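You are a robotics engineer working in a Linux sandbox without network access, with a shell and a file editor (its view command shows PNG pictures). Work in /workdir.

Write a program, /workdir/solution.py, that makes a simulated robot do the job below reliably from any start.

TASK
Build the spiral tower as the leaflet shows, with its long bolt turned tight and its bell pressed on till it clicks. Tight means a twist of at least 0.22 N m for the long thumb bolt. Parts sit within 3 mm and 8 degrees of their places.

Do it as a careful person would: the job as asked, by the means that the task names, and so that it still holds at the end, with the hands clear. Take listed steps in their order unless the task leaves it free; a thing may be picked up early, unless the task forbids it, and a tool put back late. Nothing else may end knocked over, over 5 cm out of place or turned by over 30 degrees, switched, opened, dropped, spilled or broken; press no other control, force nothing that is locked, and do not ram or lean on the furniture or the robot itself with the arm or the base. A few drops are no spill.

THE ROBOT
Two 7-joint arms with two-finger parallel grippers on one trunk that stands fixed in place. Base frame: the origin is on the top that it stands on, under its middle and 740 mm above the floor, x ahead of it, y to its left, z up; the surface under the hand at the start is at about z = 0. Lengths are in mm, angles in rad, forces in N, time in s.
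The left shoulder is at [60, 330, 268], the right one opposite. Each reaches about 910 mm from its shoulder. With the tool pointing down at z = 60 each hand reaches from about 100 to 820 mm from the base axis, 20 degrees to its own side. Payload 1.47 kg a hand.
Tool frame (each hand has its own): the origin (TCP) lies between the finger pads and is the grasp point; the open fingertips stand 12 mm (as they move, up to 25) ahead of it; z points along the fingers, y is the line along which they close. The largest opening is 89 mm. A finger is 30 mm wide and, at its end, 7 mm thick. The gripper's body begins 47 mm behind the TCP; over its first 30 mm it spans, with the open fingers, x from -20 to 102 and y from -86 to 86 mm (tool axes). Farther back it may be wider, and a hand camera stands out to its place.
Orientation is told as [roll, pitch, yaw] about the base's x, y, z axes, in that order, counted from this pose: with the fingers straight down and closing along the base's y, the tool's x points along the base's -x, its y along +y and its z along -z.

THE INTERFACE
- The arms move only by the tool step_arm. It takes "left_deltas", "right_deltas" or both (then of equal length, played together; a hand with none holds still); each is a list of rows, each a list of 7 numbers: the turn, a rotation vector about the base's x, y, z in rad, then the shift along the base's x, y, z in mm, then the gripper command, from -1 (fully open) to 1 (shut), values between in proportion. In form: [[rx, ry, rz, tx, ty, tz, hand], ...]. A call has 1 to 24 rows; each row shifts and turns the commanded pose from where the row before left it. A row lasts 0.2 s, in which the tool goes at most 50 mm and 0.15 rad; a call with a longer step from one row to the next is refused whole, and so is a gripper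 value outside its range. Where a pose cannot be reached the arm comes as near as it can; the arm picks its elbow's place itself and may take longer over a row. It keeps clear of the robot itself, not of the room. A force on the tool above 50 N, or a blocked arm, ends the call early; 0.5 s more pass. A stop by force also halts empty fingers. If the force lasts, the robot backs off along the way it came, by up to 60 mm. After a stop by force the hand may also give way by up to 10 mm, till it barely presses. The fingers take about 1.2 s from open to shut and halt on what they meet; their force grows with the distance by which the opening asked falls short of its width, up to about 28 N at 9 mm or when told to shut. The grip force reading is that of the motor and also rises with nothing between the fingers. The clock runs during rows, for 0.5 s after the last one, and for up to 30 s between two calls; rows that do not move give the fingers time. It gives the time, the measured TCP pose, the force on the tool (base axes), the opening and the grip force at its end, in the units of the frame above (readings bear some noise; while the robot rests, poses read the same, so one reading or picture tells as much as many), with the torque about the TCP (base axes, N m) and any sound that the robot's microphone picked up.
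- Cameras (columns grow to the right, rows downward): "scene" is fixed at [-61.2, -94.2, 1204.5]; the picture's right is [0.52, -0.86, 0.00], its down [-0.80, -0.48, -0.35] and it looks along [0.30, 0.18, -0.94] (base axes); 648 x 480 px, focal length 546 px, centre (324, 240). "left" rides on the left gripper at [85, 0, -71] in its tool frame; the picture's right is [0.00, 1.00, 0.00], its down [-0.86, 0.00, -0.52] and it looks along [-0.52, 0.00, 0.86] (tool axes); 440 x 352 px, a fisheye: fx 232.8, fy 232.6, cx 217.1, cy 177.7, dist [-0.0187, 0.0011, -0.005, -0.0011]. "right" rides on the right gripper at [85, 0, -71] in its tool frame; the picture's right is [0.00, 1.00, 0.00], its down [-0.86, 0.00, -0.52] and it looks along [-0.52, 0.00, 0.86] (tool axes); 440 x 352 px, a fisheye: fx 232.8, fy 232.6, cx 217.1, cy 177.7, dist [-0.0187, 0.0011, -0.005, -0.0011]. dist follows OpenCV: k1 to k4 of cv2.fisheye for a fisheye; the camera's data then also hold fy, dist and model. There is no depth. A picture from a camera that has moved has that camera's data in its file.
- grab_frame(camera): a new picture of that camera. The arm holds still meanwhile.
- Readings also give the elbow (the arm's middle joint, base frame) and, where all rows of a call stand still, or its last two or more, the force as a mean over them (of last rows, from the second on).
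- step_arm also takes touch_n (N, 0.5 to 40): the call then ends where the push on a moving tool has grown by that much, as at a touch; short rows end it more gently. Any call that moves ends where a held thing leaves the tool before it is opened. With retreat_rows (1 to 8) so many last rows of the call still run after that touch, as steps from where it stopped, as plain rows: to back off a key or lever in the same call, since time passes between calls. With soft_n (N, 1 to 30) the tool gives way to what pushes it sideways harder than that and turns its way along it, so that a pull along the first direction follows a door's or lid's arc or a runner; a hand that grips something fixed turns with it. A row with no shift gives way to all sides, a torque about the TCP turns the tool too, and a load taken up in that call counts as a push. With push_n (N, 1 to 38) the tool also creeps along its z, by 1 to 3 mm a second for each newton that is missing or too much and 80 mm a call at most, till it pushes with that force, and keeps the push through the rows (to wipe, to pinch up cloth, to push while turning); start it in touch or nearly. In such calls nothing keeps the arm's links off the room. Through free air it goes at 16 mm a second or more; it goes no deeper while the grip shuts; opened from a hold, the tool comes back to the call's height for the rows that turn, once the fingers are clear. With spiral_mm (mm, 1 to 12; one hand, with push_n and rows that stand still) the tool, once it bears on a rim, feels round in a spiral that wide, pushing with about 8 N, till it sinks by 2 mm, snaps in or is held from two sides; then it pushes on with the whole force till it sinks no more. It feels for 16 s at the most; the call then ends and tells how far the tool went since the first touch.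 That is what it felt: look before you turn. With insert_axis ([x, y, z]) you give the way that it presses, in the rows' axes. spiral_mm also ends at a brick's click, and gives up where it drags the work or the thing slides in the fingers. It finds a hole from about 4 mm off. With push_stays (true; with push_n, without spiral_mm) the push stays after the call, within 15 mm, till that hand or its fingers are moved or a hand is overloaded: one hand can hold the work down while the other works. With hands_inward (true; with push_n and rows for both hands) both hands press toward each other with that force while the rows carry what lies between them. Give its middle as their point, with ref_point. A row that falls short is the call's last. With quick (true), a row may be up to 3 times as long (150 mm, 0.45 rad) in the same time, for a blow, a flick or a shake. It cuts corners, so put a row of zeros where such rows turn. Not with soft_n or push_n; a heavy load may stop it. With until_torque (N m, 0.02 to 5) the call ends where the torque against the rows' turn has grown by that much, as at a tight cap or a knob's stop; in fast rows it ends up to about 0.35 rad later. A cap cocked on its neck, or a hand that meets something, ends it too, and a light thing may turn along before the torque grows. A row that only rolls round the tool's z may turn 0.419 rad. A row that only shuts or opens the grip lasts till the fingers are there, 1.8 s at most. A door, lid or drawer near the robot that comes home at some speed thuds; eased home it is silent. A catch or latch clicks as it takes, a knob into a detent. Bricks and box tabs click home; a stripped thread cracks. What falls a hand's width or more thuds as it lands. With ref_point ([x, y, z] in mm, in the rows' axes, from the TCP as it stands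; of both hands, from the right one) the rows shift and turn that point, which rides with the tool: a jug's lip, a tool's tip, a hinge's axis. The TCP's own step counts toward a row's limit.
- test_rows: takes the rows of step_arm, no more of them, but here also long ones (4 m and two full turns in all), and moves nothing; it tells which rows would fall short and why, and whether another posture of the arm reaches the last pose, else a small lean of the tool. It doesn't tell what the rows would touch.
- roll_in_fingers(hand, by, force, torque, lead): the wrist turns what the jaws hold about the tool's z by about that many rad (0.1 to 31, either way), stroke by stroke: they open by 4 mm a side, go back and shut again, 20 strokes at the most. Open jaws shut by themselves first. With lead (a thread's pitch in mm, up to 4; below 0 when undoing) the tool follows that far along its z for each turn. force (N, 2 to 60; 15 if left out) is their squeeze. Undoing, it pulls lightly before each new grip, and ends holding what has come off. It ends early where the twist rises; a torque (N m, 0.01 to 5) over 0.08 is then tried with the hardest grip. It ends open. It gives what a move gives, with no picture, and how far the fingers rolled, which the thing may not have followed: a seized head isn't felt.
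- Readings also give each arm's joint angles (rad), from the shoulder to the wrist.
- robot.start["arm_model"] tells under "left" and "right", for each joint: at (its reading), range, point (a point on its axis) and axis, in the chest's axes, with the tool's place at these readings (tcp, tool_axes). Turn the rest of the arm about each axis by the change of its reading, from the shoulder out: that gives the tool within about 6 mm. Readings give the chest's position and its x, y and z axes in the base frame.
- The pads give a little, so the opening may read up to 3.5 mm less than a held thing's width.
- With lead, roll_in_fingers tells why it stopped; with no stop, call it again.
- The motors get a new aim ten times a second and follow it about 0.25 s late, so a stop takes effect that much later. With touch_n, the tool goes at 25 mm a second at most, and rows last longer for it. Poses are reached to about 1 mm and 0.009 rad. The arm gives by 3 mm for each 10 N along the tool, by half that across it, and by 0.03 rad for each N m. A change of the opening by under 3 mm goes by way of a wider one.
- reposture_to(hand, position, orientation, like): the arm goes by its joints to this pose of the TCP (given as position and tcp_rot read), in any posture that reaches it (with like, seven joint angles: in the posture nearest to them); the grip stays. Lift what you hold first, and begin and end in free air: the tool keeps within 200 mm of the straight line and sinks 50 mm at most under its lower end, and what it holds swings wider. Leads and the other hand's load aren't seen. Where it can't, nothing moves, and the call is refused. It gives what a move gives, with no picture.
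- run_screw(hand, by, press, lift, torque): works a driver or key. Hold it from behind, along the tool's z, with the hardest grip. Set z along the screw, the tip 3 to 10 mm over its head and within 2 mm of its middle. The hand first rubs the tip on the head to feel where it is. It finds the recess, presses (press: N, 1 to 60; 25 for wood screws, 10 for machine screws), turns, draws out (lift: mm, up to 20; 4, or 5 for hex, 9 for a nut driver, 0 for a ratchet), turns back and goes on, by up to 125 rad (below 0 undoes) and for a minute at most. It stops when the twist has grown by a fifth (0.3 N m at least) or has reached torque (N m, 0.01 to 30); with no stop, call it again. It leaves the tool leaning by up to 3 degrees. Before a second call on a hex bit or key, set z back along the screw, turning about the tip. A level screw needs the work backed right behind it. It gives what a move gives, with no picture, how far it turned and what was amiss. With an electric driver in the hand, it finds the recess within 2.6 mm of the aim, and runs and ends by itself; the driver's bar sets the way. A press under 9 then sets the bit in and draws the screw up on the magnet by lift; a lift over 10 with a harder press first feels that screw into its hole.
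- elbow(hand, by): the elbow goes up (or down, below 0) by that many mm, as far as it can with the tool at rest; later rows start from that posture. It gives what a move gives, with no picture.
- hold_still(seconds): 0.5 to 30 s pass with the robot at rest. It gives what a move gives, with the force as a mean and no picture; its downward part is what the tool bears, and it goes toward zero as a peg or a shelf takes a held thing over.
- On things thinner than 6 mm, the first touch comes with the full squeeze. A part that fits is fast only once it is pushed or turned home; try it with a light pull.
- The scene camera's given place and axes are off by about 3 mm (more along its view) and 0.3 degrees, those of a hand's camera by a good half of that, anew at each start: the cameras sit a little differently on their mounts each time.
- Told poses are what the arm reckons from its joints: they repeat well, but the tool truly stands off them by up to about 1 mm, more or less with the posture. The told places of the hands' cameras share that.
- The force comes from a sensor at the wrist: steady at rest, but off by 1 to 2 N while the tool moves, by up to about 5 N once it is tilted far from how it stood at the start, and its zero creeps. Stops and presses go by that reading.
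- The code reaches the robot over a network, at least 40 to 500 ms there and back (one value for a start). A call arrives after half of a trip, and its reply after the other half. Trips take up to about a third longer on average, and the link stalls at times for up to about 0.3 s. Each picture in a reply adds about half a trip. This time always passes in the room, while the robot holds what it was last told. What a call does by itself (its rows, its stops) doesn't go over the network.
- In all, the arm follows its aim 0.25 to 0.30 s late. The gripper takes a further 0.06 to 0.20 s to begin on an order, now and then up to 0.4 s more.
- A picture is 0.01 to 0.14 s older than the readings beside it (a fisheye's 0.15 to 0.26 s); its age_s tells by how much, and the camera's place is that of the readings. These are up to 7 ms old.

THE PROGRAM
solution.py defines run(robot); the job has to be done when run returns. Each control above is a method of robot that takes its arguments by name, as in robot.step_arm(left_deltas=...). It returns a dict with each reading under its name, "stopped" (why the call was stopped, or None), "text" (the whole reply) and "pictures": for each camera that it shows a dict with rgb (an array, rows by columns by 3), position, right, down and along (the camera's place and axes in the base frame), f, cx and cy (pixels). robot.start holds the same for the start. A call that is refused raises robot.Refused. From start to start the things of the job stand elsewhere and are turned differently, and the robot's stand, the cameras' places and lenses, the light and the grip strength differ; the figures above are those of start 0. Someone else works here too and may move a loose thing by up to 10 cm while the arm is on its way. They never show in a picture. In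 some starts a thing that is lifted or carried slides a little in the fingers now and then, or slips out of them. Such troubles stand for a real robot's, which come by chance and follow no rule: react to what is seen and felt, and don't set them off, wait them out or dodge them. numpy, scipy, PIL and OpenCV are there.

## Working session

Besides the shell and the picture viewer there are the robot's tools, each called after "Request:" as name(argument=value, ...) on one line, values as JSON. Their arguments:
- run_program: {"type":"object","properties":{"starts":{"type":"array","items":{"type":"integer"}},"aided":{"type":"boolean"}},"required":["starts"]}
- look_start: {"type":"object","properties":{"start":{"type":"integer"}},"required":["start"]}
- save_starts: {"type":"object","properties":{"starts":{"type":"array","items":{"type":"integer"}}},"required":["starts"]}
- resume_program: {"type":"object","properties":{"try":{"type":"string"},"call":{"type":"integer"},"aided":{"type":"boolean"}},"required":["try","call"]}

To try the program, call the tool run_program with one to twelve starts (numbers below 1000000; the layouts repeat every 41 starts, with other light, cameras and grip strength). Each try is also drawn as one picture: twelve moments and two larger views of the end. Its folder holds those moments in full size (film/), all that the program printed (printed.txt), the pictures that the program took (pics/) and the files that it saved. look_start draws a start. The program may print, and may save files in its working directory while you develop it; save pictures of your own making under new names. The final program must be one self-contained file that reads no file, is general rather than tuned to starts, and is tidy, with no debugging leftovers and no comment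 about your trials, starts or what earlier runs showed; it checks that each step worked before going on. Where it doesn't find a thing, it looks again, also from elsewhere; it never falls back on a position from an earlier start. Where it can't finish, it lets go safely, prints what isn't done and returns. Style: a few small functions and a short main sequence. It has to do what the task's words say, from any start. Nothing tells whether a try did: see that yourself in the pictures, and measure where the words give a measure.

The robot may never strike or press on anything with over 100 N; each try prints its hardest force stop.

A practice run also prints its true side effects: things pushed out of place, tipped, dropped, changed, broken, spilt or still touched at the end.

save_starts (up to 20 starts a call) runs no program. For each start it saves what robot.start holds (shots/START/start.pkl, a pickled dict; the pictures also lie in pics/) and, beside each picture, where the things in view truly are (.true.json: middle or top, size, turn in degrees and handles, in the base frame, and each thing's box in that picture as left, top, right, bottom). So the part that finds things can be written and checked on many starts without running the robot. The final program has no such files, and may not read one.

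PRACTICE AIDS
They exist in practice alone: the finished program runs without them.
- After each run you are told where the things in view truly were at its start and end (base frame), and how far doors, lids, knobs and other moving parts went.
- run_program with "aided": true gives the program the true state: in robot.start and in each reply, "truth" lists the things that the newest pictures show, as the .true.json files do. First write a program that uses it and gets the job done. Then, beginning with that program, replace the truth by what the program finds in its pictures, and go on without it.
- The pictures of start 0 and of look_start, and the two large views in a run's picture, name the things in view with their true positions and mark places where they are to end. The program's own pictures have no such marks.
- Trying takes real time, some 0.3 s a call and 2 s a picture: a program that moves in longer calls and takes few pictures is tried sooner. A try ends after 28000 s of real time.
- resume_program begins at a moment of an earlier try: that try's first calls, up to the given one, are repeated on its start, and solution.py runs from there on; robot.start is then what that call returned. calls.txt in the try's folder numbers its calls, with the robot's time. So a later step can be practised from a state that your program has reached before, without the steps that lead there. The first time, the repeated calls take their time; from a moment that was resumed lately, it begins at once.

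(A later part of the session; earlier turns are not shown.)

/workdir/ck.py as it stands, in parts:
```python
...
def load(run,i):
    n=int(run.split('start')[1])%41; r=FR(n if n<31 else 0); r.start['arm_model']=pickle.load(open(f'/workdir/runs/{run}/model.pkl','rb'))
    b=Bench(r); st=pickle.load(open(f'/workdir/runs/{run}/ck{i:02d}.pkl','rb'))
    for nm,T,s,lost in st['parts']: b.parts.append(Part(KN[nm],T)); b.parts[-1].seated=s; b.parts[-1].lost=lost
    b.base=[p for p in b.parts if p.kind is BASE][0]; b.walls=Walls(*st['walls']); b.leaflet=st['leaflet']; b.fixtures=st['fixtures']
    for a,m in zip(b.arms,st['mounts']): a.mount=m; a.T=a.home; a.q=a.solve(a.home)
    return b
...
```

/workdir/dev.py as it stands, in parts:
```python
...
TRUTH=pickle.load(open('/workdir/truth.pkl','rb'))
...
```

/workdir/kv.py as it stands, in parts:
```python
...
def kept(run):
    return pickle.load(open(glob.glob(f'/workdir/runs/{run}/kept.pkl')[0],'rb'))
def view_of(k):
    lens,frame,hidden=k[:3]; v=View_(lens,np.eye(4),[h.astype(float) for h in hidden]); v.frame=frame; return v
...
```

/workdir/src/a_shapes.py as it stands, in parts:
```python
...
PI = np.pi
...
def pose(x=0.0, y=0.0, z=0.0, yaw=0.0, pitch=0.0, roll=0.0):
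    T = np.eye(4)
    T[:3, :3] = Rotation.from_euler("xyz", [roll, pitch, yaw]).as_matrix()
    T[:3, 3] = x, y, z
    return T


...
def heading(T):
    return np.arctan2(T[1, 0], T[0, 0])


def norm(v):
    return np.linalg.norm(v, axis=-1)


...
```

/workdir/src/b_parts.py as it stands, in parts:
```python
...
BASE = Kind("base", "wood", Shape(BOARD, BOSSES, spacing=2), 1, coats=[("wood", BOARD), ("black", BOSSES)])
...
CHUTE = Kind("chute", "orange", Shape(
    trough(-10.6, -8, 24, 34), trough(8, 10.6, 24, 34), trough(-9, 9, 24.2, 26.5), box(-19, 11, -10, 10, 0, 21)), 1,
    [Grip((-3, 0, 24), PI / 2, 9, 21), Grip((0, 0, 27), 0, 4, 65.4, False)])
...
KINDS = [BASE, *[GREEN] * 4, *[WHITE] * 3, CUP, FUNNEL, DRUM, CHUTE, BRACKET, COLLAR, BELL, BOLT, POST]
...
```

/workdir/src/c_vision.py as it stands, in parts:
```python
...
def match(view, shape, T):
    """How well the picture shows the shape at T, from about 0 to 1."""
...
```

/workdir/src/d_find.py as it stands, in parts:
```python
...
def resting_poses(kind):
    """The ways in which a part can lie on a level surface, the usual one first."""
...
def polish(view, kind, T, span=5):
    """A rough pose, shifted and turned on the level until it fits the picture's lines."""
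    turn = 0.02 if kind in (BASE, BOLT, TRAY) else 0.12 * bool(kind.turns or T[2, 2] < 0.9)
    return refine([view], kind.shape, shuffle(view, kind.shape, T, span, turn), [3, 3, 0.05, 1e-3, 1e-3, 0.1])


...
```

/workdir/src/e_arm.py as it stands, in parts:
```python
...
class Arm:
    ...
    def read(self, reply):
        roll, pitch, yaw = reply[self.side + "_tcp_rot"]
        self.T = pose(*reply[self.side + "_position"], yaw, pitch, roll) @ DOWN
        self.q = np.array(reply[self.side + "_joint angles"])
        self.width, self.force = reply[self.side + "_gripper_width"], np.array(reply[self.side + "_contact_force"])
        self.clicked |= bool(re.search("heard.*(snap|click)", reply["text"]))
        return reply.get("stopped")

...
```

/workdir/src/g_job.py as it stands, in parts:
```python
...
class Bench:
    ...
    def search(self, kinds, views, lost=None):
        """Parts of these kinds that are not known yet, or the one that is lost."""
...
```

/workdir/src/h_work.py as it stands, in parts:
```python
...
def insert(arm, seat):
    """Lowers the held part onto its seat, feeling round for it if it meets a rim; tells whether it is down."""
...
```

```bash
cd /workdir; cat harness.py kv.py kk.py ck.py why.py sub.py lg tr dev.py; cat sim.py; ls runs | tail -30; df -h /workdir | tail -1; free -m; nproc
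```

```text
# ================= development harness
import pickle, time, traceback, os
np.set_printoptions(precision=2, suppress=True, linewidth=200)
_S = dict(log=None, kept=[], t=0, n=0, t0=0)
def note(*a, keep=None):
    if keep:
        v = keep[0]; _S['kept'].append((v.lens, v.frame, [h.astype('f') for h in v.hidden], *keep[1:])); a = (*a, '#%d' % (len(_S['kept']) - 1))
    print('%d %.0f/%.0f' % (_S['n'], _S['t'], time.time() - _S['t0']), *[round(float(x), 2) if isinstance(x, (float, np.floating)) else x for x in a], file=_S['log'], flush=True)
class _Robot:
    def __init__(s, r): s.r = r; s.start = r.start; s.Refused = r.Refused
    def __getattr__(s, name):
        def call(**k):
            try: r = getattr(s.r, name)(**k)
            except s.Refused as e: note('REFUSED', name, e); raise
            _S['n'] += 1
            if 'time_s' in r:
                dt = r['time_s'] - _S['t']; _S['t'] = r['time_s']
                extra = [l for l in r['text'].split('\n') if l and not l.startswith(('left_', 'right_', 'time_s', 'chest', 'stops so')) and 'joints allow' not in l]
                extra = [e for e in extra if 'changed by as much as was asked' not in e]
                if extra and extra != _S.get('extra'): note('  >', name, [e[:170 if name != 'roll_in_fingers' else 600] for e in extra])
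                _S['extra'] = extra
                if name == 'reposture_to':
                    e = np.array(r[k['hand'] + '_joint angles']) - k['like']
                    if abs(e).max() > .4 or VERBOSE: note('  swing', k['hand'], np.round(k['position']), 'dt', round(dt, 1), 'dq', e)
            return r
        return call
_KINDS = {k.name: k for k in KINDS}
def _save(b, i):
    st = dict(parts=[(p.kind.name, p.T, p.seated, p.lost) for p in b.parts], walls=tuple(b.walls), leaflet=b.leaflet, fixtures=b.fixtures,
              mounts=[a.mount for a in b.arms], n=_S['n'], step=i)
    pickle.dump(st, open('ck%02d.pkl' % i, 'wb')); note('=== step', i, _NAMES[min(i, 17)])
def _load(b, f):
    st = pickle.load(open(f, 'rb')); b.parts = []
    for n, T, s, lost in st['parts']: b.parts.append(Part(_KINDS[n], T)); b.parts[-1].seated = s; b.parts[-1].lost = lost
    b.base = [p for p in b.parts if p.kind is BASE][0]; b.walls = Walls(*st['walls']); b.leaflet = st['leaflet']; b.fixtures = st['fixtures']
    for a, m in zip(b.arms, st['mounts']): a.mount = m; a.command = float(np.clip(1 - 2 * a.width / 89, -1, 1))
    _S['n'] = st['n']; return st['step']
_TODO = [t for s in STEPS for t in [(fit, *s)] + [(tighten,)] * (s[0] is BOLT)]
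_NAMES = [t[1].name if len(t) > 1 else 'tighten' for t in _TODO] + ['end']
def _orbit(b, i):
    ps = [p for p in b.parts if not p.seated and (p.lost or p.failed or hasattr(p, 'held'))]
    for p in ps[:1]:
        for dx, dy, t in ((0, 0, 1.57), (-110, 0, 3.14), (0, 110, 1.57), (0, -110, -1.57), (90, 0, 0.8)):
            v = b.overview(np.clip(p.middle[0], 230, 480) + dx, p.middle[1] + dy, 290, turns=(t, 2.4, -2.4, 1.57, -1.57))
            if v: note('orbit', keep=(v, p.kind.name, p.T))
def run(robot):
    _S['log'] = open('log.txt', 'w'); _S['t0'] = time.time()
    if RESUME: robot.start.setdefault('arm_model', pickle.load(open(os.path.dirname(RESUME) + '/model.pkl', 'rb')))
    pickle.dump(robot.start['arm_model'], open('model.pkl', 'wb'))
    b = Bench(_Robot(robot)); i = first = 0
    try:
        if RESUME: i = first = _load(b, RESUME)
        else: attempt(b, Bench.survey)
        for i in range(first, min(LAST, len(_TODO))):
            _save(b, i); attempt(b, *_TODO[i])
        _save(b, max(first, min(LAST, len(_TODO))))
        EXTRA(b)
        for a in b.arms: b.go(a, a.home)
    except Exception as e:
        note(traceback.format_exc()); print('FAILED step', i, repr(e)[:200])
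        try: _save(b, 99); _orbit(b, i)
        except Exception: note(traceback.format_exc())
    pickle.dump(_S['kept'], open('kept.pkl', 'wb'))
if 'EXTRA' not in globals():
    def EXTRA(b): pass
"""kv.py RUN i j k ... [half=60] [raw] -> tmp/k.png"""
from dev import *
KN={k.name:k for k in KINDS}
def kept(run):
    return pickle.load(open(glob.glob(f'/workdir/runs/{run}/kept.pkl')[0],'rb'))
def view_of(k):
    lens,frame,hidden=k[:3]; v=View_(lens,np.eye(4),[h.astype(float) for h in hidden]); v.frame=frame; return v
def crop(v,shapes,half=None,n=380,ctr=None):
    pts=np.concatenate([v.project(apply(T,s.corners)) for s,T in shapes[:1]])
    c=(pts.min(0)+pts.max(0))/2 if ctr is None else v.project(np.array(ctr,float)); h=half or max(np.ptp(pts,axis=0).max()*.62,25)
    sc=n/2/h; M=np.array([[sc,0,n/2-sc*c[0]],[0,sc,n/2-sc*c[1]]])
    im=vlib.gam(cv2.warpAffine(np.ascontiguousarray(v.lens['rgb'][...,::-1]),M,(n,n),flags=cv2.INTER_CUBIC),.75); ov=im.copy()
    for s,T in shapes:
        for p in v.project(apply(T,s.points[v.edges(s,T)])): cv2.circle(ov,tuple(int(x) for x in M@[*p,1]),1,(255,0,255),-1)
    return im,ov
import json
CAMF=np.eye(4); CAMF[:3,:3]=np.array([[0,1,0],[-.857,0,-.515],[-.515,0,.857]]).T; CAMF[:3,3]=CAMERA
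def pic(f,w=89,M=np.eye(4)):
    c={k:(np.array(v) if isinstance(v,list) else v) for k,v in json.load(open(f[:-4]+'.json')).items()}; c['rgb']=cv2.imread(f)[...,::-1].copy()
    v=View_(c,M); v.hidden=[hand_tris(v.told@inv(CAMF),w),ROBOT_FEET]; return v
def pics(run): return [f for f in sorted(glob.glob(f'/workdir/runs/{run}/pics/*.png')) if not f.split('/')[-1].startswith('000')]
if __name__=='__main__':
    K=kept(sys.argv[1]); half=[float(a[5:]) for a in sys.argv if a.startswith('half=')]; ims=[]
    for i in [int(a) for a in sys.argv[2:] if a.isdigit()]:
        v=view_of(K[i]); im,ov=crop(v,[(KN[K[i][3]].shape,K[i][4])],half[0] if half else None)
        cv2.putText(ov,str(i),(5,15),0,.5,(0,255,255)); ims+=[ov] if 'ov' in sys.argv else [im] if 'raw' in sys.argv else [im,ov]
    cv2.imwrite('/workdir/tmp/k.png',vlib.grid(ims,min(4,len(ims))))
import sys; sys.path.insert(0,'/workdir')
from kv import *
ims=[]
for a in sys.argv[1:]:
    run,idx=a.split(':'); K=kept(run)
    for i in idx.split(','):
        raw=i.endswith('r'); i=int(i.rstrip('r')); im=crop(view_of(K[i]),[(KN[K[i][3]].shape,K[i][4])],n=330)[0 if raw else 1]
        cv2.putText(im,f'{run[-2:]}:{i}',(5,15),0,.5,(0,255,255)); ims.append(im)
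cv2.imwrite('/workdir/tmp/k.png',vlib.grid(ims,4))
"""offline: bench from a checkpoint"""
from dev import *
import dev
KN={k.name:k for k in KINDS}
class FR:
    class Refused(Exception): pass
    def __init__(s,n): s.start=pickle.load(open(f'/workdir/shots/{n}/start.pkl','rb'))
def load(run,i):
    n=int(run.split('start')[1])%41; r=FR(n if n<31 else 0); r.start['arm_model']=pickle.load(open(f'/workdir/runs/{run}/model.pkl','rb'))
    b=Bench(r); st=pickle.load(open(f'/workdir/runs/{run}/ck{i:02d}.pkl','rb'))
    for nm,T,s,lost in st['parts']: b.parts.append(Part(KN[nm],T)); b.parts[-1].seated=s; b.parts[-1].lost=lost
    b.base=[p for p in b.parts if p.kind is BASE][0]; b.walls=Walls(*st['walls']); b.leaflet=st['leaflet']; b.fixtures=st['fixtures']
    for a,m in zip(b.arms,st['mounts']): a.mount=m; a.T=a.home; a.q=a.solve(a.home)
    return b
def show(b,c,half=150,f='tmp/h.png',extra=()):
    h=b.heights(); i,j=(np.array(c[:2])-MAP_CORNER).astype(int)
    im=h.near[i-half:i+half,j-half:j+half][::-1,::-1]; im=cv2.applyColorMap(np.clip(np.sqrt(im/200)*255,0,255).astype(np.uint8),cv2.COLORMAP_TURBO)
    s=600/(2*half); im=cv2.resize(im,(600,600),interpolation=cv2.INTER_NEAREST)
    for p in extra: cv2.circle(im,(int(300-(p[1]-c[1])*s),int(300-(p[0]-c[0])*s)),1,(255,255,255),-1)
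    cv2.imwrite('/workdir/'+f,im)
"""why.py RUN step [ck] : planner diagnosis"""
from ck import *
run,j=sys.argv[1],int(sys.argv[2]); b=load(run,int(sys.argv[3]) if len(sys.argv)>3 else 99); k,_,place=STEPS[j-(j>13)]
ps=[p for p in b.parts if p.kind is k and not p.seated]; p=min(ps,key=lambda p:norm(p.middle-b.base.middle)) if len(sys.argv)<5 else ps[int(sys.argv[4])]
H,C=b.heights(),b.heights(without=p); seat=b.base.T@place; print(k.name,[q.middle.round() for q in ps],p.T[:3,2],b.walls,'seat',seat[:3,3].round())
hs=list(holds(p,H)); pk=pickups(p,b.arms,H); print('holds',len(hs),'pickups',[(a.side,sum(m.arm is a for m in pk)) for a in b.arms],[(m.arm.side[0],round(float(m.cost),1)) for m in pk[:12]])
free=Part(k,pose(400,-300)@resting_poses(k)[0]); E=Heights([ROBOT_FEET],Walls(-900,900,900))
for c,hold,w,fits in [h for h in holds(free,E) if h[3]][:1]:
  for a in b.arms:
    n=k.turns or 12; Ts=[seat@pose(yaw=2*PI*i/n)@hold for i in range(n)]
    print(a.side,[(int(a.solve(T) is not None),int(a.reaches(T,C,k.socket+HOVER)),round(float(C.under_hand(T,w)))) for T in Ts])
show(b,p.middle,f='tmp/h1.png'); show(b,seat[:3,3],f='tmp/h2.png'); cv2.imwrite('tmp/h.png',np.hstack([cv2.imread('tmp/h1.png'),cv2.imread('tmp/h2.png')])[::2,::2])
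def sub(f,*pairs):
    f='/workdir/'+f; s=open(f).read()
    for a,b in pairs:
        assert a in s,(f,a); s=s.replace(a,b)
    open(f,'w').write(s)
def between(f,a,b,new):
    f='/workdir/'+f; s=open(f).read(); i=s.index(a); j=s.index(b,i) if b else len(s); open(f,'w').write(s[:i]+new+s[j:])
#!/bin/bash
# lg RUN_START [pattern]
grep -v -e 'joints allow' -e '^  File' -e '^    ' -e '  swing' runs/$1/log.txt | cut -c1-${W:-200}
#!/bin/bash
# tr RUN : troubles per start
for d in runs/$1*; do echo "-- ${d#runs/}"; awk '/=== step/{s=$5} /TROUBLE|REFUSED|refound|heard|left the tool|spiral/{ $2=""; m=substr($0,index($0,$3),95); if(m!=last) print "  s" s, $1, m; last=m}' $d/log.txt | grep -v -e '> .*left the tool' -e 'heard: snap' | head -${N:-12}; done
"""offline helpers: loads the sources and survey data"""
import pickle,glob,os,time,sys
for f in sorted(glob.glob('/workdir/src/*.py')): exec(compile(open(f).read(),f,'exec'))
import vlib
def note(*a,keep=None):
    if os.environ.get("DBG"): print(*a)
np.set_printoptions(precision=2,suppress=True,linewidth=170)
TRUTH=pickle.load(open('/workdir/truth.pkl','rb'))
def surveys():
    return {int(f.split('start')[1].split('/')[0]):[c for _,c,_,_ in pickle.load(open(f,'rb'))] for f in sorted(glob.glob('/workdir/runs/00[78]_*/survey.pkl'))}
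NAMES={'base':'spiral tower base','chute':'run-out chute','green ramp':'spiral ramp','white ramp':'spiral ramp','thumb bolt':'long thumb bolt','funnel':'ball funnel','bell':'brass bell'}
def compare(parts,truth):
    out=[]
    for p in parts:
        ts=[t for t in truth if t['name']==NAMES.get(p.kind.name,p.kind.name)]
        if not ts: out.append(f'{p.kind.name[-6:]}({p.middle[0]:.0f},{p.middle[1]:.0f}) s{p.score:.2f}'); continue
        t=min(ts,key=lambda t:norm(p.middle[:2]-t['centre'][:2])); e=norm(p.middle[:2]-t['centre'][:2])
        a=np.degrees(abs(wrap(heading(p.T)-np.radians(t['yaw'])))) if p.kind.turns==1 else 0
        if e>7 or a>7 or p.score<.3: out.append(f'{p.kind.name} e{e:.0f} a{a:.0f} s{p.score:.2f} t{t["tilt"]}')
    return out

import types
_View=View
def View_(c,M,hidden=()): return _View(c,types.SimpleNamespace(mount=M),hidden)
"""offline planner test: a kinematic robot with perfect sight. sim.py [starts]"""
from dev import *
import dev, kv, traceback
G=dev.__dict__; LOG=[]
def nt(*a,keep=None): LOG.append(a)
G['note']=nt
class Fake:
    class Refused(Exception): pass
    def __init__(s,n):
        s.start=pickle.load(open(f'/workdir/shots/{n}/start.pkl','rb')); s.st=dict(s.start); s.calls=0
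        s.arms={k:Arm(s,k) for k in ('left','right')}; s.held={}
    def put(s,side,T,q=None):
        a=s.arms[side]; a.T=T; q=a.solve(T) if q is None else q
        if q is not None: a.q=np.array(q)
        s.st[side+'_position']=T[:3,3].copy(); s.st[side+'_tcp_rot']=Rotation.from_matrix((T@DOWN)[:3,:3]).as_euler('xyz'); s.st[side+'_joint angles']=a.q; s.calls+=1
        return dict(s.st)
    def step_arm(s,left_deltas=None,right_deltas=None,**k):
        side='left' if left_deltas else 'right'; T=s.arms[side].T
        for r in left_deltas or right_deltas: T=nudged(T,np.r_[r[3:6],r[:3]])
        s.st[side+'_gripper_width']=max((1-r[6])*44.5,s.held.get(side,0)); return s.put(side,T)
    def reposture_to(s,hand,position,orientation,like): return s.put(hand,pose(*position,*orientation[::-1])@DOWN,like)
    def roll_in_fingers(s,hand,**k): return dict(s.st,stopped='tight')
KT={'spiral tower base':BASE,'foot drum':DRUM,'catch cup':CUP,'run-out chute':CHUTE,'funnel bracket':BRACKET,'brass collar':COLLAR,'ball funnel':FUNNEL,'bell post':POST,'long thumb bolt':BOLT,'brass bell':BELL}
def scene(b,n):
    ramps=[GREEN,WHITE]*4
    for t in TRUTH[n]:
        k=ramps.pop(0) if t['name']=='spiral ramp' and len(ramps)>1 else KT.get(t['name'])
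        if k is None: continue
        R=pose(yaw=np.radians(t['yaw']))
        if k is BOLT: R=pose(yaw=np.radians(t['yaw']-90))@pose(pitch=np.radians(85))@pose(yaw=PI)
        mid=(k.shape.corners.min(0)+k.shape.corners.max(0))/2; T=pose(*t['centre'][:2])@R@pose(*-mid)
        T=raised(T,(4 if t['foot_top_z'][0]>2 or t['tilt'] else 0)-apply(T,k.shape.corners)[:,2].min())
        b.parts.append(Part(k,T))
    b.base=[p for p in b.parts if p.kind is BASE][0]; P=np.concatenate([p.tris.reshape(-1,3) for p in b.parts])
    right=border([Plan(View(b.robot.start['pictures']['right'],b.arms[1],[hand_tris(b.arms[1].T,89),ROBOT_FEET]))],1,-440,-1000); print('wall',right,P[:,1].min().round(),b.arms[1].T[:3,3].round(),end=' '); right=right or -470; y=b.base.middle[1]+20
    near=P[abs(P[:,1]-y)<205]; x=np.clip(near[:,0].max()+5,480,540)
    for dy in (0,-20,20,-40,40,-60,60,-90,90):
        near=P[abs(P[:,1]-y-dy)<205]
        if near[:,0].max()<545: y+=dy; x=np.clip(near[:,0].max()+5,480,545); break
    b.walls=Walls(right,right+1245,max(P[:,0].max()+25,670)); b.fixtures=[apply(pose(x,y),LEAFLET)]
def test(n):
    r=Fake(n); b=Bench(r); scene(b,n); LOG.clear(); out=[]
    def pick_(bench,move,part):
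        arm=move.arm; arm.move(part.T@move.hold); r.held[arm.side]=move.width; arm.grip(0)
        arm.load,part.origin,part.held,part.width=part,part.T,inv(move.hold),arm.width
        if not move.fits: out.append(f'stage:{part.kind.name.split()[-1]}')
    def release_(arm,real=G['_release']): r.held[arm.side]=0; real(arm)
    def insert_(arm,seat): arm.move(seat@inv(arm.load.held)); return True
    G.update(pick=pick_,release=release_,insert=insert_,sight_load=lambda b,a:None,aim=lambda b,a,rec,place:b.base.T@place,confirm=lambda *a:None)
    b.locate=lambda a,p:True; b.look=lambda a:None; b.track_base=lambda v:None
    t0=time.time()
    for i,step in enumerate(STEPS):
        if not any(p.kind is step[0] and not p.seated for p in b.parts): continue
        try:
            G['fit'](b,*step)
            if step[0] is BOLT: G['tighten'](b)
        except Exception as e:
            p=[p for p in b.parts if p.kind is step[0] and not p.seated]; p=min(p,key=lambda p:norm(p.middle-b.base.middle)) if p else b.base
            out.append(f'FAIL {i} {step[0].name} {p.middle[:2].round()} {e!r}')
            if not isinstance(e,Trouble): traceback.print_exc()
            if p is not b.base: p.T,p.seated=b.base.T@step[2],True
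            for a in b.arms: a.load=None; r.held[a.side]=0; a.read(r.put(a.side,a.home))
    print(n,f'{time.time()-t0:.0f}s',*out,flush=True); return b
G['_release']=G['release']
if __name__=='__main__':
    for n in [int(a) for a in sys.argv[1:]] or range(31): test(n)
008_start14
008_start17
008_start21
008_start25
008_start5
008_start9
009_start25
010_start14
010_start2
010_start25
011_start14
011_start2
011_start25
012_start2
013_start12
013_start14
013_start2
013_start25
014_start25
015_start25
016_start25
017_start0
017_start1
017_start17
017_start3
017_start5
017_start7
017_start8
017_start9
018_start1
/dev/vda        252G  2.3G   79G   3% /
               total        used        free      shared  buff/cache   available
Mem:            3984         349        3437          13         422        3635
Swap:              0           0           0
2
```

```bash
cd /workdir; cat > tmp/s1.py <<'E'
import sys; sys.path.insert(0,'/workdir')
from dev import *
for n in range(31):
    out=[]
    for t in TRUTH[n]:
        c=np.array(t['centre'][:2]); d=[norm(c-(60,y)) for y in (330,-330)]
        if min(d)<185 and t['name'] in ('foot drum','catch cup','run-out chute','spiral ramp','funnel bracket','brass collar','ball funnel','bell post','long thumb bolt','brass bell'): out.append(f"{t['name'].split()[-1]}({c[0]:.0f},{c[1]:.0f}) {min(d):.0f}/{max(d):.0f}")
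    if out: print(n,*out)
st=pickle.load(open('shots/0/start.pkl','rb')); m=st['arm_model']['right']
print(np.array(m['point'])); print(np.linalg.norm(np.diff(np.array(m['point']),axis=0),axis=1))
E
OMP_NUM_THREADS=1 python tmp/s1.py; grep -h -B2 "left the tool" runs/01[1-7]*/log.txt | grep -v TROUBLE | cut -c1-150 | head -40; cat runs/018_start1/printed.txt | head -70 | cut -c1-200
```

```text
0 cup(177,-363) 122/703 ramp(168,222) 153/562 ramp(182,453) 173/792
1 chute(181,-427) 155/767
2 ramp(184,-196) 183/540
3 drum(177,-333) 117/673 ramp(157,199) 163/538
4 ramp(160,484) 184/820
5 drum(197,-304) 139/649 ramp(234,279) 181/633
6 collar(174,-378) 124/717
8 drum(180,-311) 121/652
9 ramp(209,391) 161/736 bracket(193,-221) 172/567 collar(201,-345) 142/690
10 cup(111,-446) 127/778
12 cup(176,-404) 138/743
13 cup(208,-433) 180/777 ramp(224,326) 164/676
14 ramp(204,369) 149/714 post(192,-272) 144/616
15 chute(170,-467) 176/805
16 chute(185,-287) 132/630 ramp(184,213) 170/557
17 ramp(176,310) 118/650 bracket(150,-264) 112/601
18 drum(165,-308) 107/647
19 bracket(191,-216) 174/561 post(210,-383) 159/729
21 ramp(195,284) 143/629
22 collar(197,-307) 139/652
24 ramp(234,290) 179/644
25 drum(191,-285) 139/629 ramp(170,436) 153/774
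26 ramp(165,455) 163/792
27 drum(178,-437) 159/776
28 ramp(219,378) 166/726 post(91,-240) 95/571 bolt(182,-323) 122/664
29 post(186,-381) 136/722
30 ramp(178,300) 122/641 collar(166,-259) 128/598
[[  60.  -330.     0. ]
 [  60.  -330.     0. ]
 [  20.7 -242.1  276.8]
 [  68.8 -259.2  289. ]
 [ 391.5 -397.5  280.1]
 [ 391.5 -397.5  280.1]
 [ 459.7 -431.   183. ]]
[  0.   293.07  52.49 351.2    0.   123.3 ]
387 586/848 gripped 22.0 0.63 [ 1.05  0.21  0.35 -0.01  0.01  0.01] #57
389 591/852   > reposture_to ['heard: thud']
390 592/854   > step_arm ['stopped in row 1 (left hand): the held thing left the tool; the commanded pose is now the measured one']
--
271 366/548 down None [-0.29 -0.29  0.03  0.01 -0.    0.  ]
274 369/554 gripped 22.0 0.65 [-0.53 -0.06  0.18 -0.    0.01  0.01] #39
276 376/567   > reposture_to ['stopped (left hand): the held thing left the tool; the commanded pose is now the measured one']
--
484 643/103 plan right 3.54 True [ 0.    0.   26.34] [-0. -0. -1.] [339.64  72.02 151.95]
492 653/112 down None [ 0.45 -0.97  3.46 -0.01 -0.   -0.  ] [-1.6, -1.1, 5.4]
494 655/116   > step_arm ['stopped in row 1 (right hand): the held thing left the tool; the commanded pose is now the measured one']
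--
711 1140/908 down stopped in row 7 (right hand): the force on the to [ 0.14  0.72  9.23  0.    0.   -0.  ] [-1.0, -0.3, 1.7]
712 1142/914   > step_arm ['stopped in row 2 (right hand): the held thing left the tool; the commanded pose is now the measured one']
--
439 601/826 down None [-0.36  0.25  0.    0.    0.   -0.  ] [-0.5  0.   2.6]
442 607/837 gripped 33.6 0.64 [ 1.97 -1.56  0.31  0.02  0.04  0.02] #67
444 610/853   > reposture_to ['head pan, tilt: [-0.415, 1.07]', 'stopped (right hand): the held thing left the tool; the commanded pose is now the mea
444 610/853   swing right [ 353. -235.  347.] dt 1.8 dq [-0.62  0.12  0.09  0.47 -0.72 -1.38  1.58]
--
169 295/418 down None [-0.4  -0.14  0.11  0.   -0.   -0.  ] [ 0.3  0.2 -0.2]
172 298/423 gripped 73.6 0.67 [ 0.38  0.13  0.26 -0.   -0.    0.03] #18
174 303/427   > reposture_to ['head pan, tilt: [0.178, 1.077]', 'stopped (right hand): the held thing left the tool; the commanded pose is now the mea
174 303/427   swing right [183. 146.  96.] dt 2.9 dq [-0.05  0.17  0.03 -0.26 -0.01  0.08  0.59]
```

```bash
cd /workdir; grep -h REFUSED runs/01[1-7]*/log.txt | cut -d' ' -f3- | sed 's/[-0-9.]\+/N/g' | sort | uniq -c | sort -rn | cut -c1-420; W=170 ./lg 017_start5 | sed -n '/step 2 /,$p' | head -50
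```

```text
    132 REFUSED reposture_to it found no way there; nothing moved
164 279/420 === step 2 chute
164 279/420 plan right 2.56 False [ 1.14 -0.   39.44] [-0.26 -0.   -0.97] [379.   -56.03   0.  ]
169 288/428 locate chute [0.63 0.63] [ 396.84 -732.69    1.72] [-1.4   2.75  1.72  0.08  0.04 -0.01] #17
169 288/428 plan right 2.28 False [ 5.97 -0.   38.14] [-0.26 -0.   -0.97] [379.   -56.03   0.  ]
177 302/436 down None [ 0.31  0.56  0.48 -0.   -0.   -0.01] [0.  0.4 0.2]
180 305/440 gripped 20.6 0.51 [ 1.07  2.1  -0.58  0.02  0.01 -0.07] #18
185 312/448 in hand 20.6 0.54 [ 0.02  0.14 -0.5  -0.01  0.01  0.  ] #19
189 319/455 plan right 1.69 True [-3.   -0.   39.98] [ 0.  0. -1.] [ 287.93 -200.74   21.89]
193 324/459 locate chute [0.63 0.61] [382.73 -56.93   0.  ] [ 3.73 -0.9   0.    0.    0.    0.06] #20
193 324/459 plan right 1.18 True [-3.    0.   39.98] [ 0. -0. -1.] [ 287.93 -200.74   21.89]
201 336/467 down None [-0.32 -0.02 -0.78  0.   -0.    0.  ] [0.  0.4 0.1]
204 338/471 gripped 20.6 0.57 [ 1.08  0.83 -0.06  0.    0.01 -0.01] #21
209 345/480 in hand 20.6 0.47 [ 0.19 -0.6  -2.05  0.01  0.01  0.01] #22
209 345/480 base 0.76 285 [-0.05  0.64  0.06]
209 345/480 aim 0.75 287 [ 0.  0. -0.] #23
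211 349/485 insert stopped in row 9 (right hand): the force on the tool changed [ 1.21  0.18  4.04 -0.   -0.   -0.01] [0.1 0.3 0.8]
212 366/521   > step_arm ['the right tool went since the first touch: [-0.4, -2.5, 0.0]']
212 366/521 spiral [ 1.89 -1.92  3.93  0.   -0.01 -0.02]
216 370/527 in hand 20.6 0.49 [ 0.01 -0.4  -0.29 -0.    0.    0.  ] #24
216 370/527 base 0.75 288 [ 0.04  0.03 -0.06]
216 370/527 aim 0.75 288 [0.01 0.   0.  ] #25
221 377/536 insert stopped in row 9 (right hand): the force on the tool changed [ 0.91  0.35  3.84 -0.   -0.    0.  ] [-0.1  0.6  0.9]
222 394/572   > step_arm ['the right tool went since the first touch: [0.8, -2.2, 0.1]']
222 394/572 spiral [ 1.82 -1.87  3.54  0.   -0.    0.01]
226 397/578 in hand 20.6 0.49 [ 0.03 -0.29 -0.01 -0.01  0.    0.  ] #26
226 397/578 base 0.77 287 [0.04 0.25 0.07]
226 397/578 aim 0.76 288 [-0.  0. -0.] #27
228 401/584 insert stopped in row 9 (right hand): the force on the tool changed [0.82 0.94 3.59 0.   0.   0.  ] [0.1 0.4 1. ]
229 419/618   > step_arm ['the right tool went since the first touch: [-0.7, -2.3, 0.0]']
229 419/618 spiral [ 0.18 -1.75  3.5   0.   -0.01 -0.02]
231 421/622 TROUBLE the chute does not go in
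238 429/634 in hand 20.6 0.54 [-0.15  0.11  2.04 -0.01  0.01  0.  ] #28
242 437/641 plan left 1.81 True [-3.    0.   39.98] [ 0. -0. -1.] [ 287.96 -199.86   21.87]
247 446/649 locate chute [0.57 0.6 ] [380.57 -57.18  -2.06] [-3.24 -1.07 -2.01 -0.02  0.11 -0.  ] #29
247 446/649 plan left 1.8 True [-3.    0.   39.98] [ 0. -0. -1.] [ 287.96 -199.86   21.87]
255 458/657 down None [ 0.29  0.07 -0.24  0.   -0.   -0.01] [ 0.1 -0.3 -0.6]
258 461/661 gripped 20.6 0.61 [ 0.95  0.51  0.1  -0.   -0.   -0.01] #30
263 468/670 in hand 20.6 0.55 [ 0.07 -0.1  -0.08 -0.    0.01 -0.  ] #31
263 468/670 base 0.77 328 [-0.58 -0.9  -0.05]
263 468/670 aim 0.78 337 [-0.    0.   -0.01] #32
265 473/676 insert stopped in row 11 (left hand): the force on the tool changed [ 0.99 -1.    3.23 -0.    0.   -0.  ] [-0.2 -0.6 -0.2]
266 487/702   > step_arm ['the left tool went since the first touch: [-0.9, 2.7, 0.2]', 'stopped in row 2 (left hand): it sank and bears again, or is held from two sides;
266 487/702 spiral [-0.89  2.3   3.33  0.    0.02 -0.02]
269 489/706 in hand 20.3 0.5 [0.02 0.01 0.51 0.   0.   0.01] #33
269 489/706 base 0.79 354 [-1.8   0.56 -0.26]
269 489/706 aim 0.79 358 [-0.    0.01 -0.01] #34
271 494/711 insert stopped in row 11 (left hand): the force on the tool changed [ 0.56 -0.9   3.84 -0.01 -0.    0.  ] [-0.2 -0.7  0.2]
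272 502/724   > step_arm ['the left tool went since the first touch: [-1.8, 4.3, 0.3]', 'stopped in row 2 (left hand): it sank and bears again, or is held from two sides;
272 502/724 spiral [ 0.16  3.15  3.92 -0.02 -0.04 -0.  ]
275 504/728 in hand 20.3 0.52 [-0.02 -0.03  0.09  0.    0.   -0.  ] #35
```

```bash
cd /workdir; OMP_NUM_THREADS=1 python kk.py 017_start5:21r,21,22r,22,30r,30,31r,31; for r in 017_start0 017_start1 017_start17 017_start3 017_start7 017_start8 017_start9 013_start25 013_start14 013_start12; do echo $r; ./lg $r | sed -n '/step 2 /,/step 3 /p' | grep -E 'insert|spiral|after|gripped' | cut -c1-170; done
```

```text
017_start0
017_start1
124 198/313 gripped 20.7 0.54 [ 0.88 -0.54  0.19 -0.    0.   -0.  ] #11
148 228/349 gripped 20.7 0.62 [-0.12  0.73 -0.01 -0.   -0.    0.01] #14
156 239/363 insert stopped in row 11 (right hand): the force on the tool change [ 0.21  0.64  0.01  0.    0.   -0.  ] [-0.1 -0.1  0.8]
160 242/368 after [0.64 0.64 0.62 0.47] [ 0.16 -0.23 -0.24 -0.    0.   -0.02] #17
017_start17
136 233/382 gripped 20.8 0.56 [ 0.03 -0.03 -0.04 -0.    0.   -0.  ] #13
144 246/397 insert stopped in row 10 (right hand): the force on the tool change [ 0.02  0.49  0.36  0.    0.01 -0.  ] [-0.6 -0.8  0.6]
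148 250/401 after [0.54 0.54 0.53 0.41] [ 0.    0.22 -0.28  0.02 -0.   -0.01] #16
017_start3
205 375/522 gripped 20.7 0.65 [-0.06  0.41 -0.   -0.    0.   -0.01] #17
214 387/538 insert stopped in row 11 (right hand): the force on the tool change [ 0.27 -0.72 -0.38 -0.    0.    0.  ] [-0.6 -0.1  1.2]
218 391/542 after [0.61 0.61 0.61 0.49] [ 0.1  -1.13 -0.53 -0.01  0.   -0.  ] #20
017_start7
143 253/379 gripped 20.8 0.56 [ 0.49  0.07  0.06  0.    0.   -0.01] #13
152 268/396 insert stopped in row 11 (left hand): the force on the tool changed [ 0.78  0.27 -0.9   0.01  0.01  0.  ] [-0.4  0.   1.3]
156 271/400 after [0.59 0.59 0.58 0.47] [ 0.5  -0.15 -0.86 -0.    0.01  0.  ] #16
017_start8
168 249/414 gripped 65.1 0.63 [-0.26  1.26  0.11 -0.   -0.   -0.  ] #17
191 279/445 gripped 20.8 0.6 [ 0.05 -0.34 -0.05 -0.    0.   -0.  ] #20
198 290/458 insert stopped in row 9 (left hand): the force on the tool changed  [ 0.51 -0.31  4.7   0.    0.    0.  ] [-0.4  0.4  1. ]
199 293/464 spiral [ 0.13  1.24 -0.51 -0.    0.    0.  ]
203 296/468 after [0.62 0.61 0.59 0.44] [ 0.31  0.95 -0.68  0.01  0.   -0.  ] #23
017_start9
013_start25
149 223/296 gripped 20.9 0.6 [ 0.05  0.15  0.03  0.   -0.    0.01] #15
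159 236/321 insert stopped in row 8 (left hand): the force on the tool changed  [-0.72 -0.62  4.2   0.01  0.    0.  ] [-0.8, 0.2, 0.4]
160 243/340 spiral [-2.15 -1.06 -0.26  0.   -0.01  0.01]
164 246/345 after [0.63 0.67 0.45] [-0.42 -0.29  1.21  0.01 -0.02  0.01] #18
013_start14
151 246/333 gripped 20.7 0.47 [-1.13 -0.93  0.02 -0.    0.   -0.06] #14
160 259/357 insert stopped in row 9 (right hand): the force on the tool changed [ 0.42  0.15  6.87 -0.   -0.    0.  ] [-0.4, -0.3, 0.3]
161 267/377 spiral [-1.2  -0.61  0.96  0.    0.   -0.02]
165 271/384 after [0.59 0.6  0.46] [-0.05 -0.07  1.14  0.01  0.01  0.02] #17
013_start12
184 295/416 gripped 64.8 0.69 [-0.2  -0.21  0.13 -0.01 -0.01  0.01] #19
209 330/464 gripped 20.9 0.48 [ 0.33 -0.24  0.08 -0.   -0.    0.01] #22
217 343/487 insert None [ 0.34 -0.08  0.63  0.    0.    0.  ] [-1.6, 4.1, 9.0]
221 347/494 after [0.53 0.47 0.27] [ 0.84  0.13 -0.26  0.   -0.   -0.01] #25
```

View /workdir/tmp/k.png

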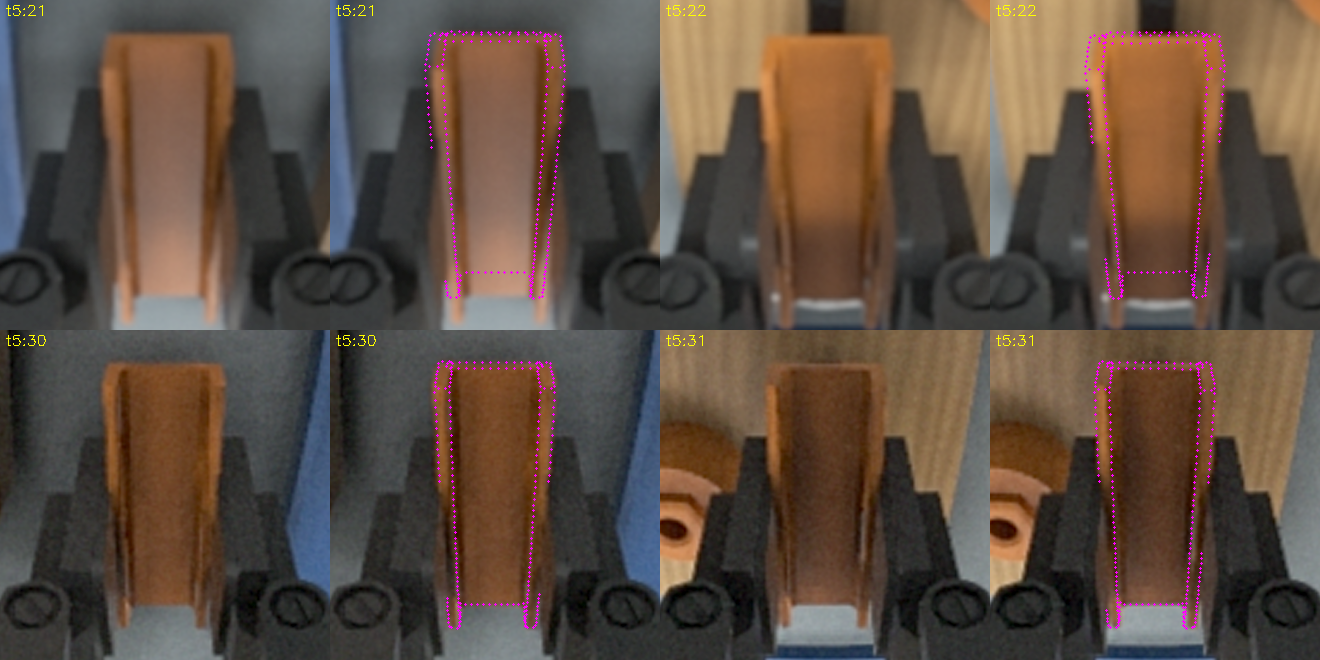

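```bash
cd /workdir; cat > tmp/s2.py <<'E'
import sys; sys.path.insert(0,'/workdir')
from kv import *
import re
for run in ['017_start1','017_start17','017_start3','017_start5','017_start7','017_start8','013_start25','013_start14','013_start12']:
    K=kept(run); log=open(f'runs/{run}/log.txt').read(); out=[]
    for i,k in enumerate(K):
        if k[3]!='chute': continue
        w=re.search(r'^\d+ \S+ (\w+).*#%d$'%i,log,re.M).group(1)
        if w not in('locate','gripped','after') or i>31: continue
        v=view_of(k); z=22 if w=='after' else 0 if k[4][2,3]<2.5 else 4; T=pose(*k[4][:2,3],z,heading(k[4])); r=[]
        for T in (T,T@pose(yaw=PI)):
            T=polish(v,CHUTE,T,7); r.append(match(v,CHUTE.shape,T))
        out.append(f'{w[0]}{r[0]-r[1]:+.2f}')
    print(run,*out)
for k in KINDS:
    if k is not BASE: print(k.name,[int(np.degrees(np.arccos(np.clip(T[2,2],-1,1)))) for T in resting_poses(k)],end='; ')
E
OMP_NUM_THREADS=1 python tmp/s2.py; echo; for r in 017_start1 017_start8; do W=420 ./lg $r | sed -n '/step 12 /,/step 14 /p' | tail -12 | cut -c1-420; done; tail -8 runs/017_start8/printed.txt | cut -c1-600
```

```text
017_start1 l+0.11 g+0.35 l+0.04 g+0.08 a+0.02
017_start17 l+0.10 g+0.13 a+0.02
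017_start3 l+0.11 g+0.14 a+0.04
017_start5 l+0.01 g-0.06 l-0.01 g-0.03 l-0.09 g-0.11
017_start7 l+0.13 g+0.16 a+0.03
017_start8 l-0.00 g+0.07 l+0.11 g+0.13 a+0.03
013_start25 l+0.11 g+0.14 a+0.04
013_start14 l+0.10 g+0.05 a+0.05
013_start12 l+0.10 g+0.19 l+0.10 g+0.11 a+0.01
green ramp [0, 174, 89, 89, 89]; green ramp [0, 174, 89, 89, 89]; green ramp [0, 174, 89, 89, 89]; green ramp [0, 174, 89, 89, 89]; white ramp [0, 174, 89, 89, 89]; white ramp [0, 174, 89, 89, 89]; white ramp [0, 174, 89, 89, 89]; catch cup [0, 180, 89]; funnel [0, 180, 55]; foot drum [0, 180, 89]; chute [0, 88, 88, 175, 60]; funnel bracket [0, 180, 89, 89, 89]; brass collar [0, 180, 89]; bell [0, 116, 180]; thumb bolt [84, 180, 0]; bell post [0, 89, 180]; 
485 666/998 base 0.83 357 [ 1.16 -0.3   0.01]
485 666/998 knob -0.11 #74
487 735/1183   > roll_in_fingers ['head pan, tilt: [-0.415, 1.07]', 'fingers rolled: 19.373', 'strokes: 7']
487 735/1183 roll None [ 337.8 -235.   195.2]
488 799/1319   > roll_in_fingers ['head pan, tilt: [-0.415, 1.07]', 'fingers rolled: 15.708', 'strokes: 6']
488 799/1319 roll None [ 337.7 -235.3  192.8]
489 824/1400   > roll_in_fingers ['head pan, tilt: [-0.415, 1.07]', 'fingers rolled: 2.339', 'strokes: 3', 'stopped: the twist at the wrist rose to the torque asked for']
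489 824/1400 roll the twist at the wrist rose to the torque asked for [ 338.  -235.3  192.4]
490 825/1401   > step_arm ['head pan, tilt: [-0.415, 1.07]']
493 827/1405 base 0.75 402 [ 0.2   0.37 -0.1 ]
493 827/1405 knob #75
493 827/1405 === step 14 bell post
536 727/1131 === step 13 tighten
542 735/1137 base 0.79 306 [-0.72  0.88  0.13]
542 735/1137 knob 0.04 #83
544 803/1272   > roll_in_fingers ['fingers rolled: 19.373', 'strokes: 7']
544 803/1272 roll None [143.  -45.4 195.8]
545 866/1428   > roll_in_fingers ['fingers rolled: 15.533', 'strokes: 6']
545 866/1428 roll None [142.5 -45.1 193.9]
546 902/1516   > roll_in_fingers ['fingers rolled: 3.613', 'strokes: 4', 'stopped: the twist at the wrist rose to the torque asked for']
546 902/1516 roll the twist at the wrist rose to the torque asked for [143.3 -45.3 193.5]
550 904/1520 base 0.8 299 [-0.93 -0.73  0.14]
550 904/1520 knob #84
550 904/1520 === step 14 bell post
FAILED step 15 Trouble('no grip suits the funnel')
```

```bash
cd /workdir; ls runs/017_start8 | tr '\n' ' '; echo; cat > tmp/s3.py <<'E'
import sys,re,glob,numpy as np
np.set_printoptions(precision=2,suppress=True,linewidth=170)
R=[]
for f in sorted(glob.glob('runs/017*/log.txt')):
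    step=''
    for l in open(f):
        if '=== step' in l: step=l.split('step')[1].strip()
        m=re.search(r'in hand (\S+) (\S+) \[(.*)\] (#\d+)',l)
        if m:
            v=np.array(m[3].split(),float); R.append([float(m[2]),*v])
            if abs(v[:3]).max()>1.3 or float(m[2])<.45: print(f[9:16],step,m[1],m[2],v,m[4])
R=np.array(R); print(len(R),np.percentile(abs(R),[50,90],axis=0))
E
python tmp/s3.py | grep -v '^start5' | cut -c1-120; OMP_NUM_THREADS=1 python kk.py 017_start17:44r,44,57r,57 017_start8:83r,83,84r,84
```

```text
calls.txt ck00.pkl ck01.pkl ck02.pkl ck03.pkl ck04.pkl ck05.pkl ck06.pkl ck07.pkl ck08.pkl ck09.pkl ck10.pkl ck11.pkl ck12.pkl ck13.pkl ck14.pkl ck15.pkl ck99.pkl film film.png kept.pkl log.txt model.pkl pics printed.txt solution.py 
start1/ 11 brass collar 25.2 0.45 [-0.23 -0.05 -1.67  0.   -0.01 -0.  ] #63
start17 8 white ramp 74.0 0.11 [ 0.22 -0.08  1.66  0.01 -0.    0.01] #44
start17 10 funnel bracket 33.5 0.16 [ 0.22  0.03  5.52  0.02  0.01 -0.  ] #57
start17 10 funnel bracket 33.5 0.09 [-0.    0.08 -1.36 -0.02  0.01  0.  ] #58
start7/ 0 foot drum 39.0 0.56 [-0.3   0.4  -3.9  -0.   -0.   -0.01] #2
start8/ 11 brass collar 26.5 0.4 [-0.03 -0.13  0.97  0.01  0.01 -0.  ] #72
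91 [[0.57 0.17 0.15 0.39 0.   0.   0.  ]
 [0.7  0.51 0.57 1.66 0.01 0.01 0.01]]
```

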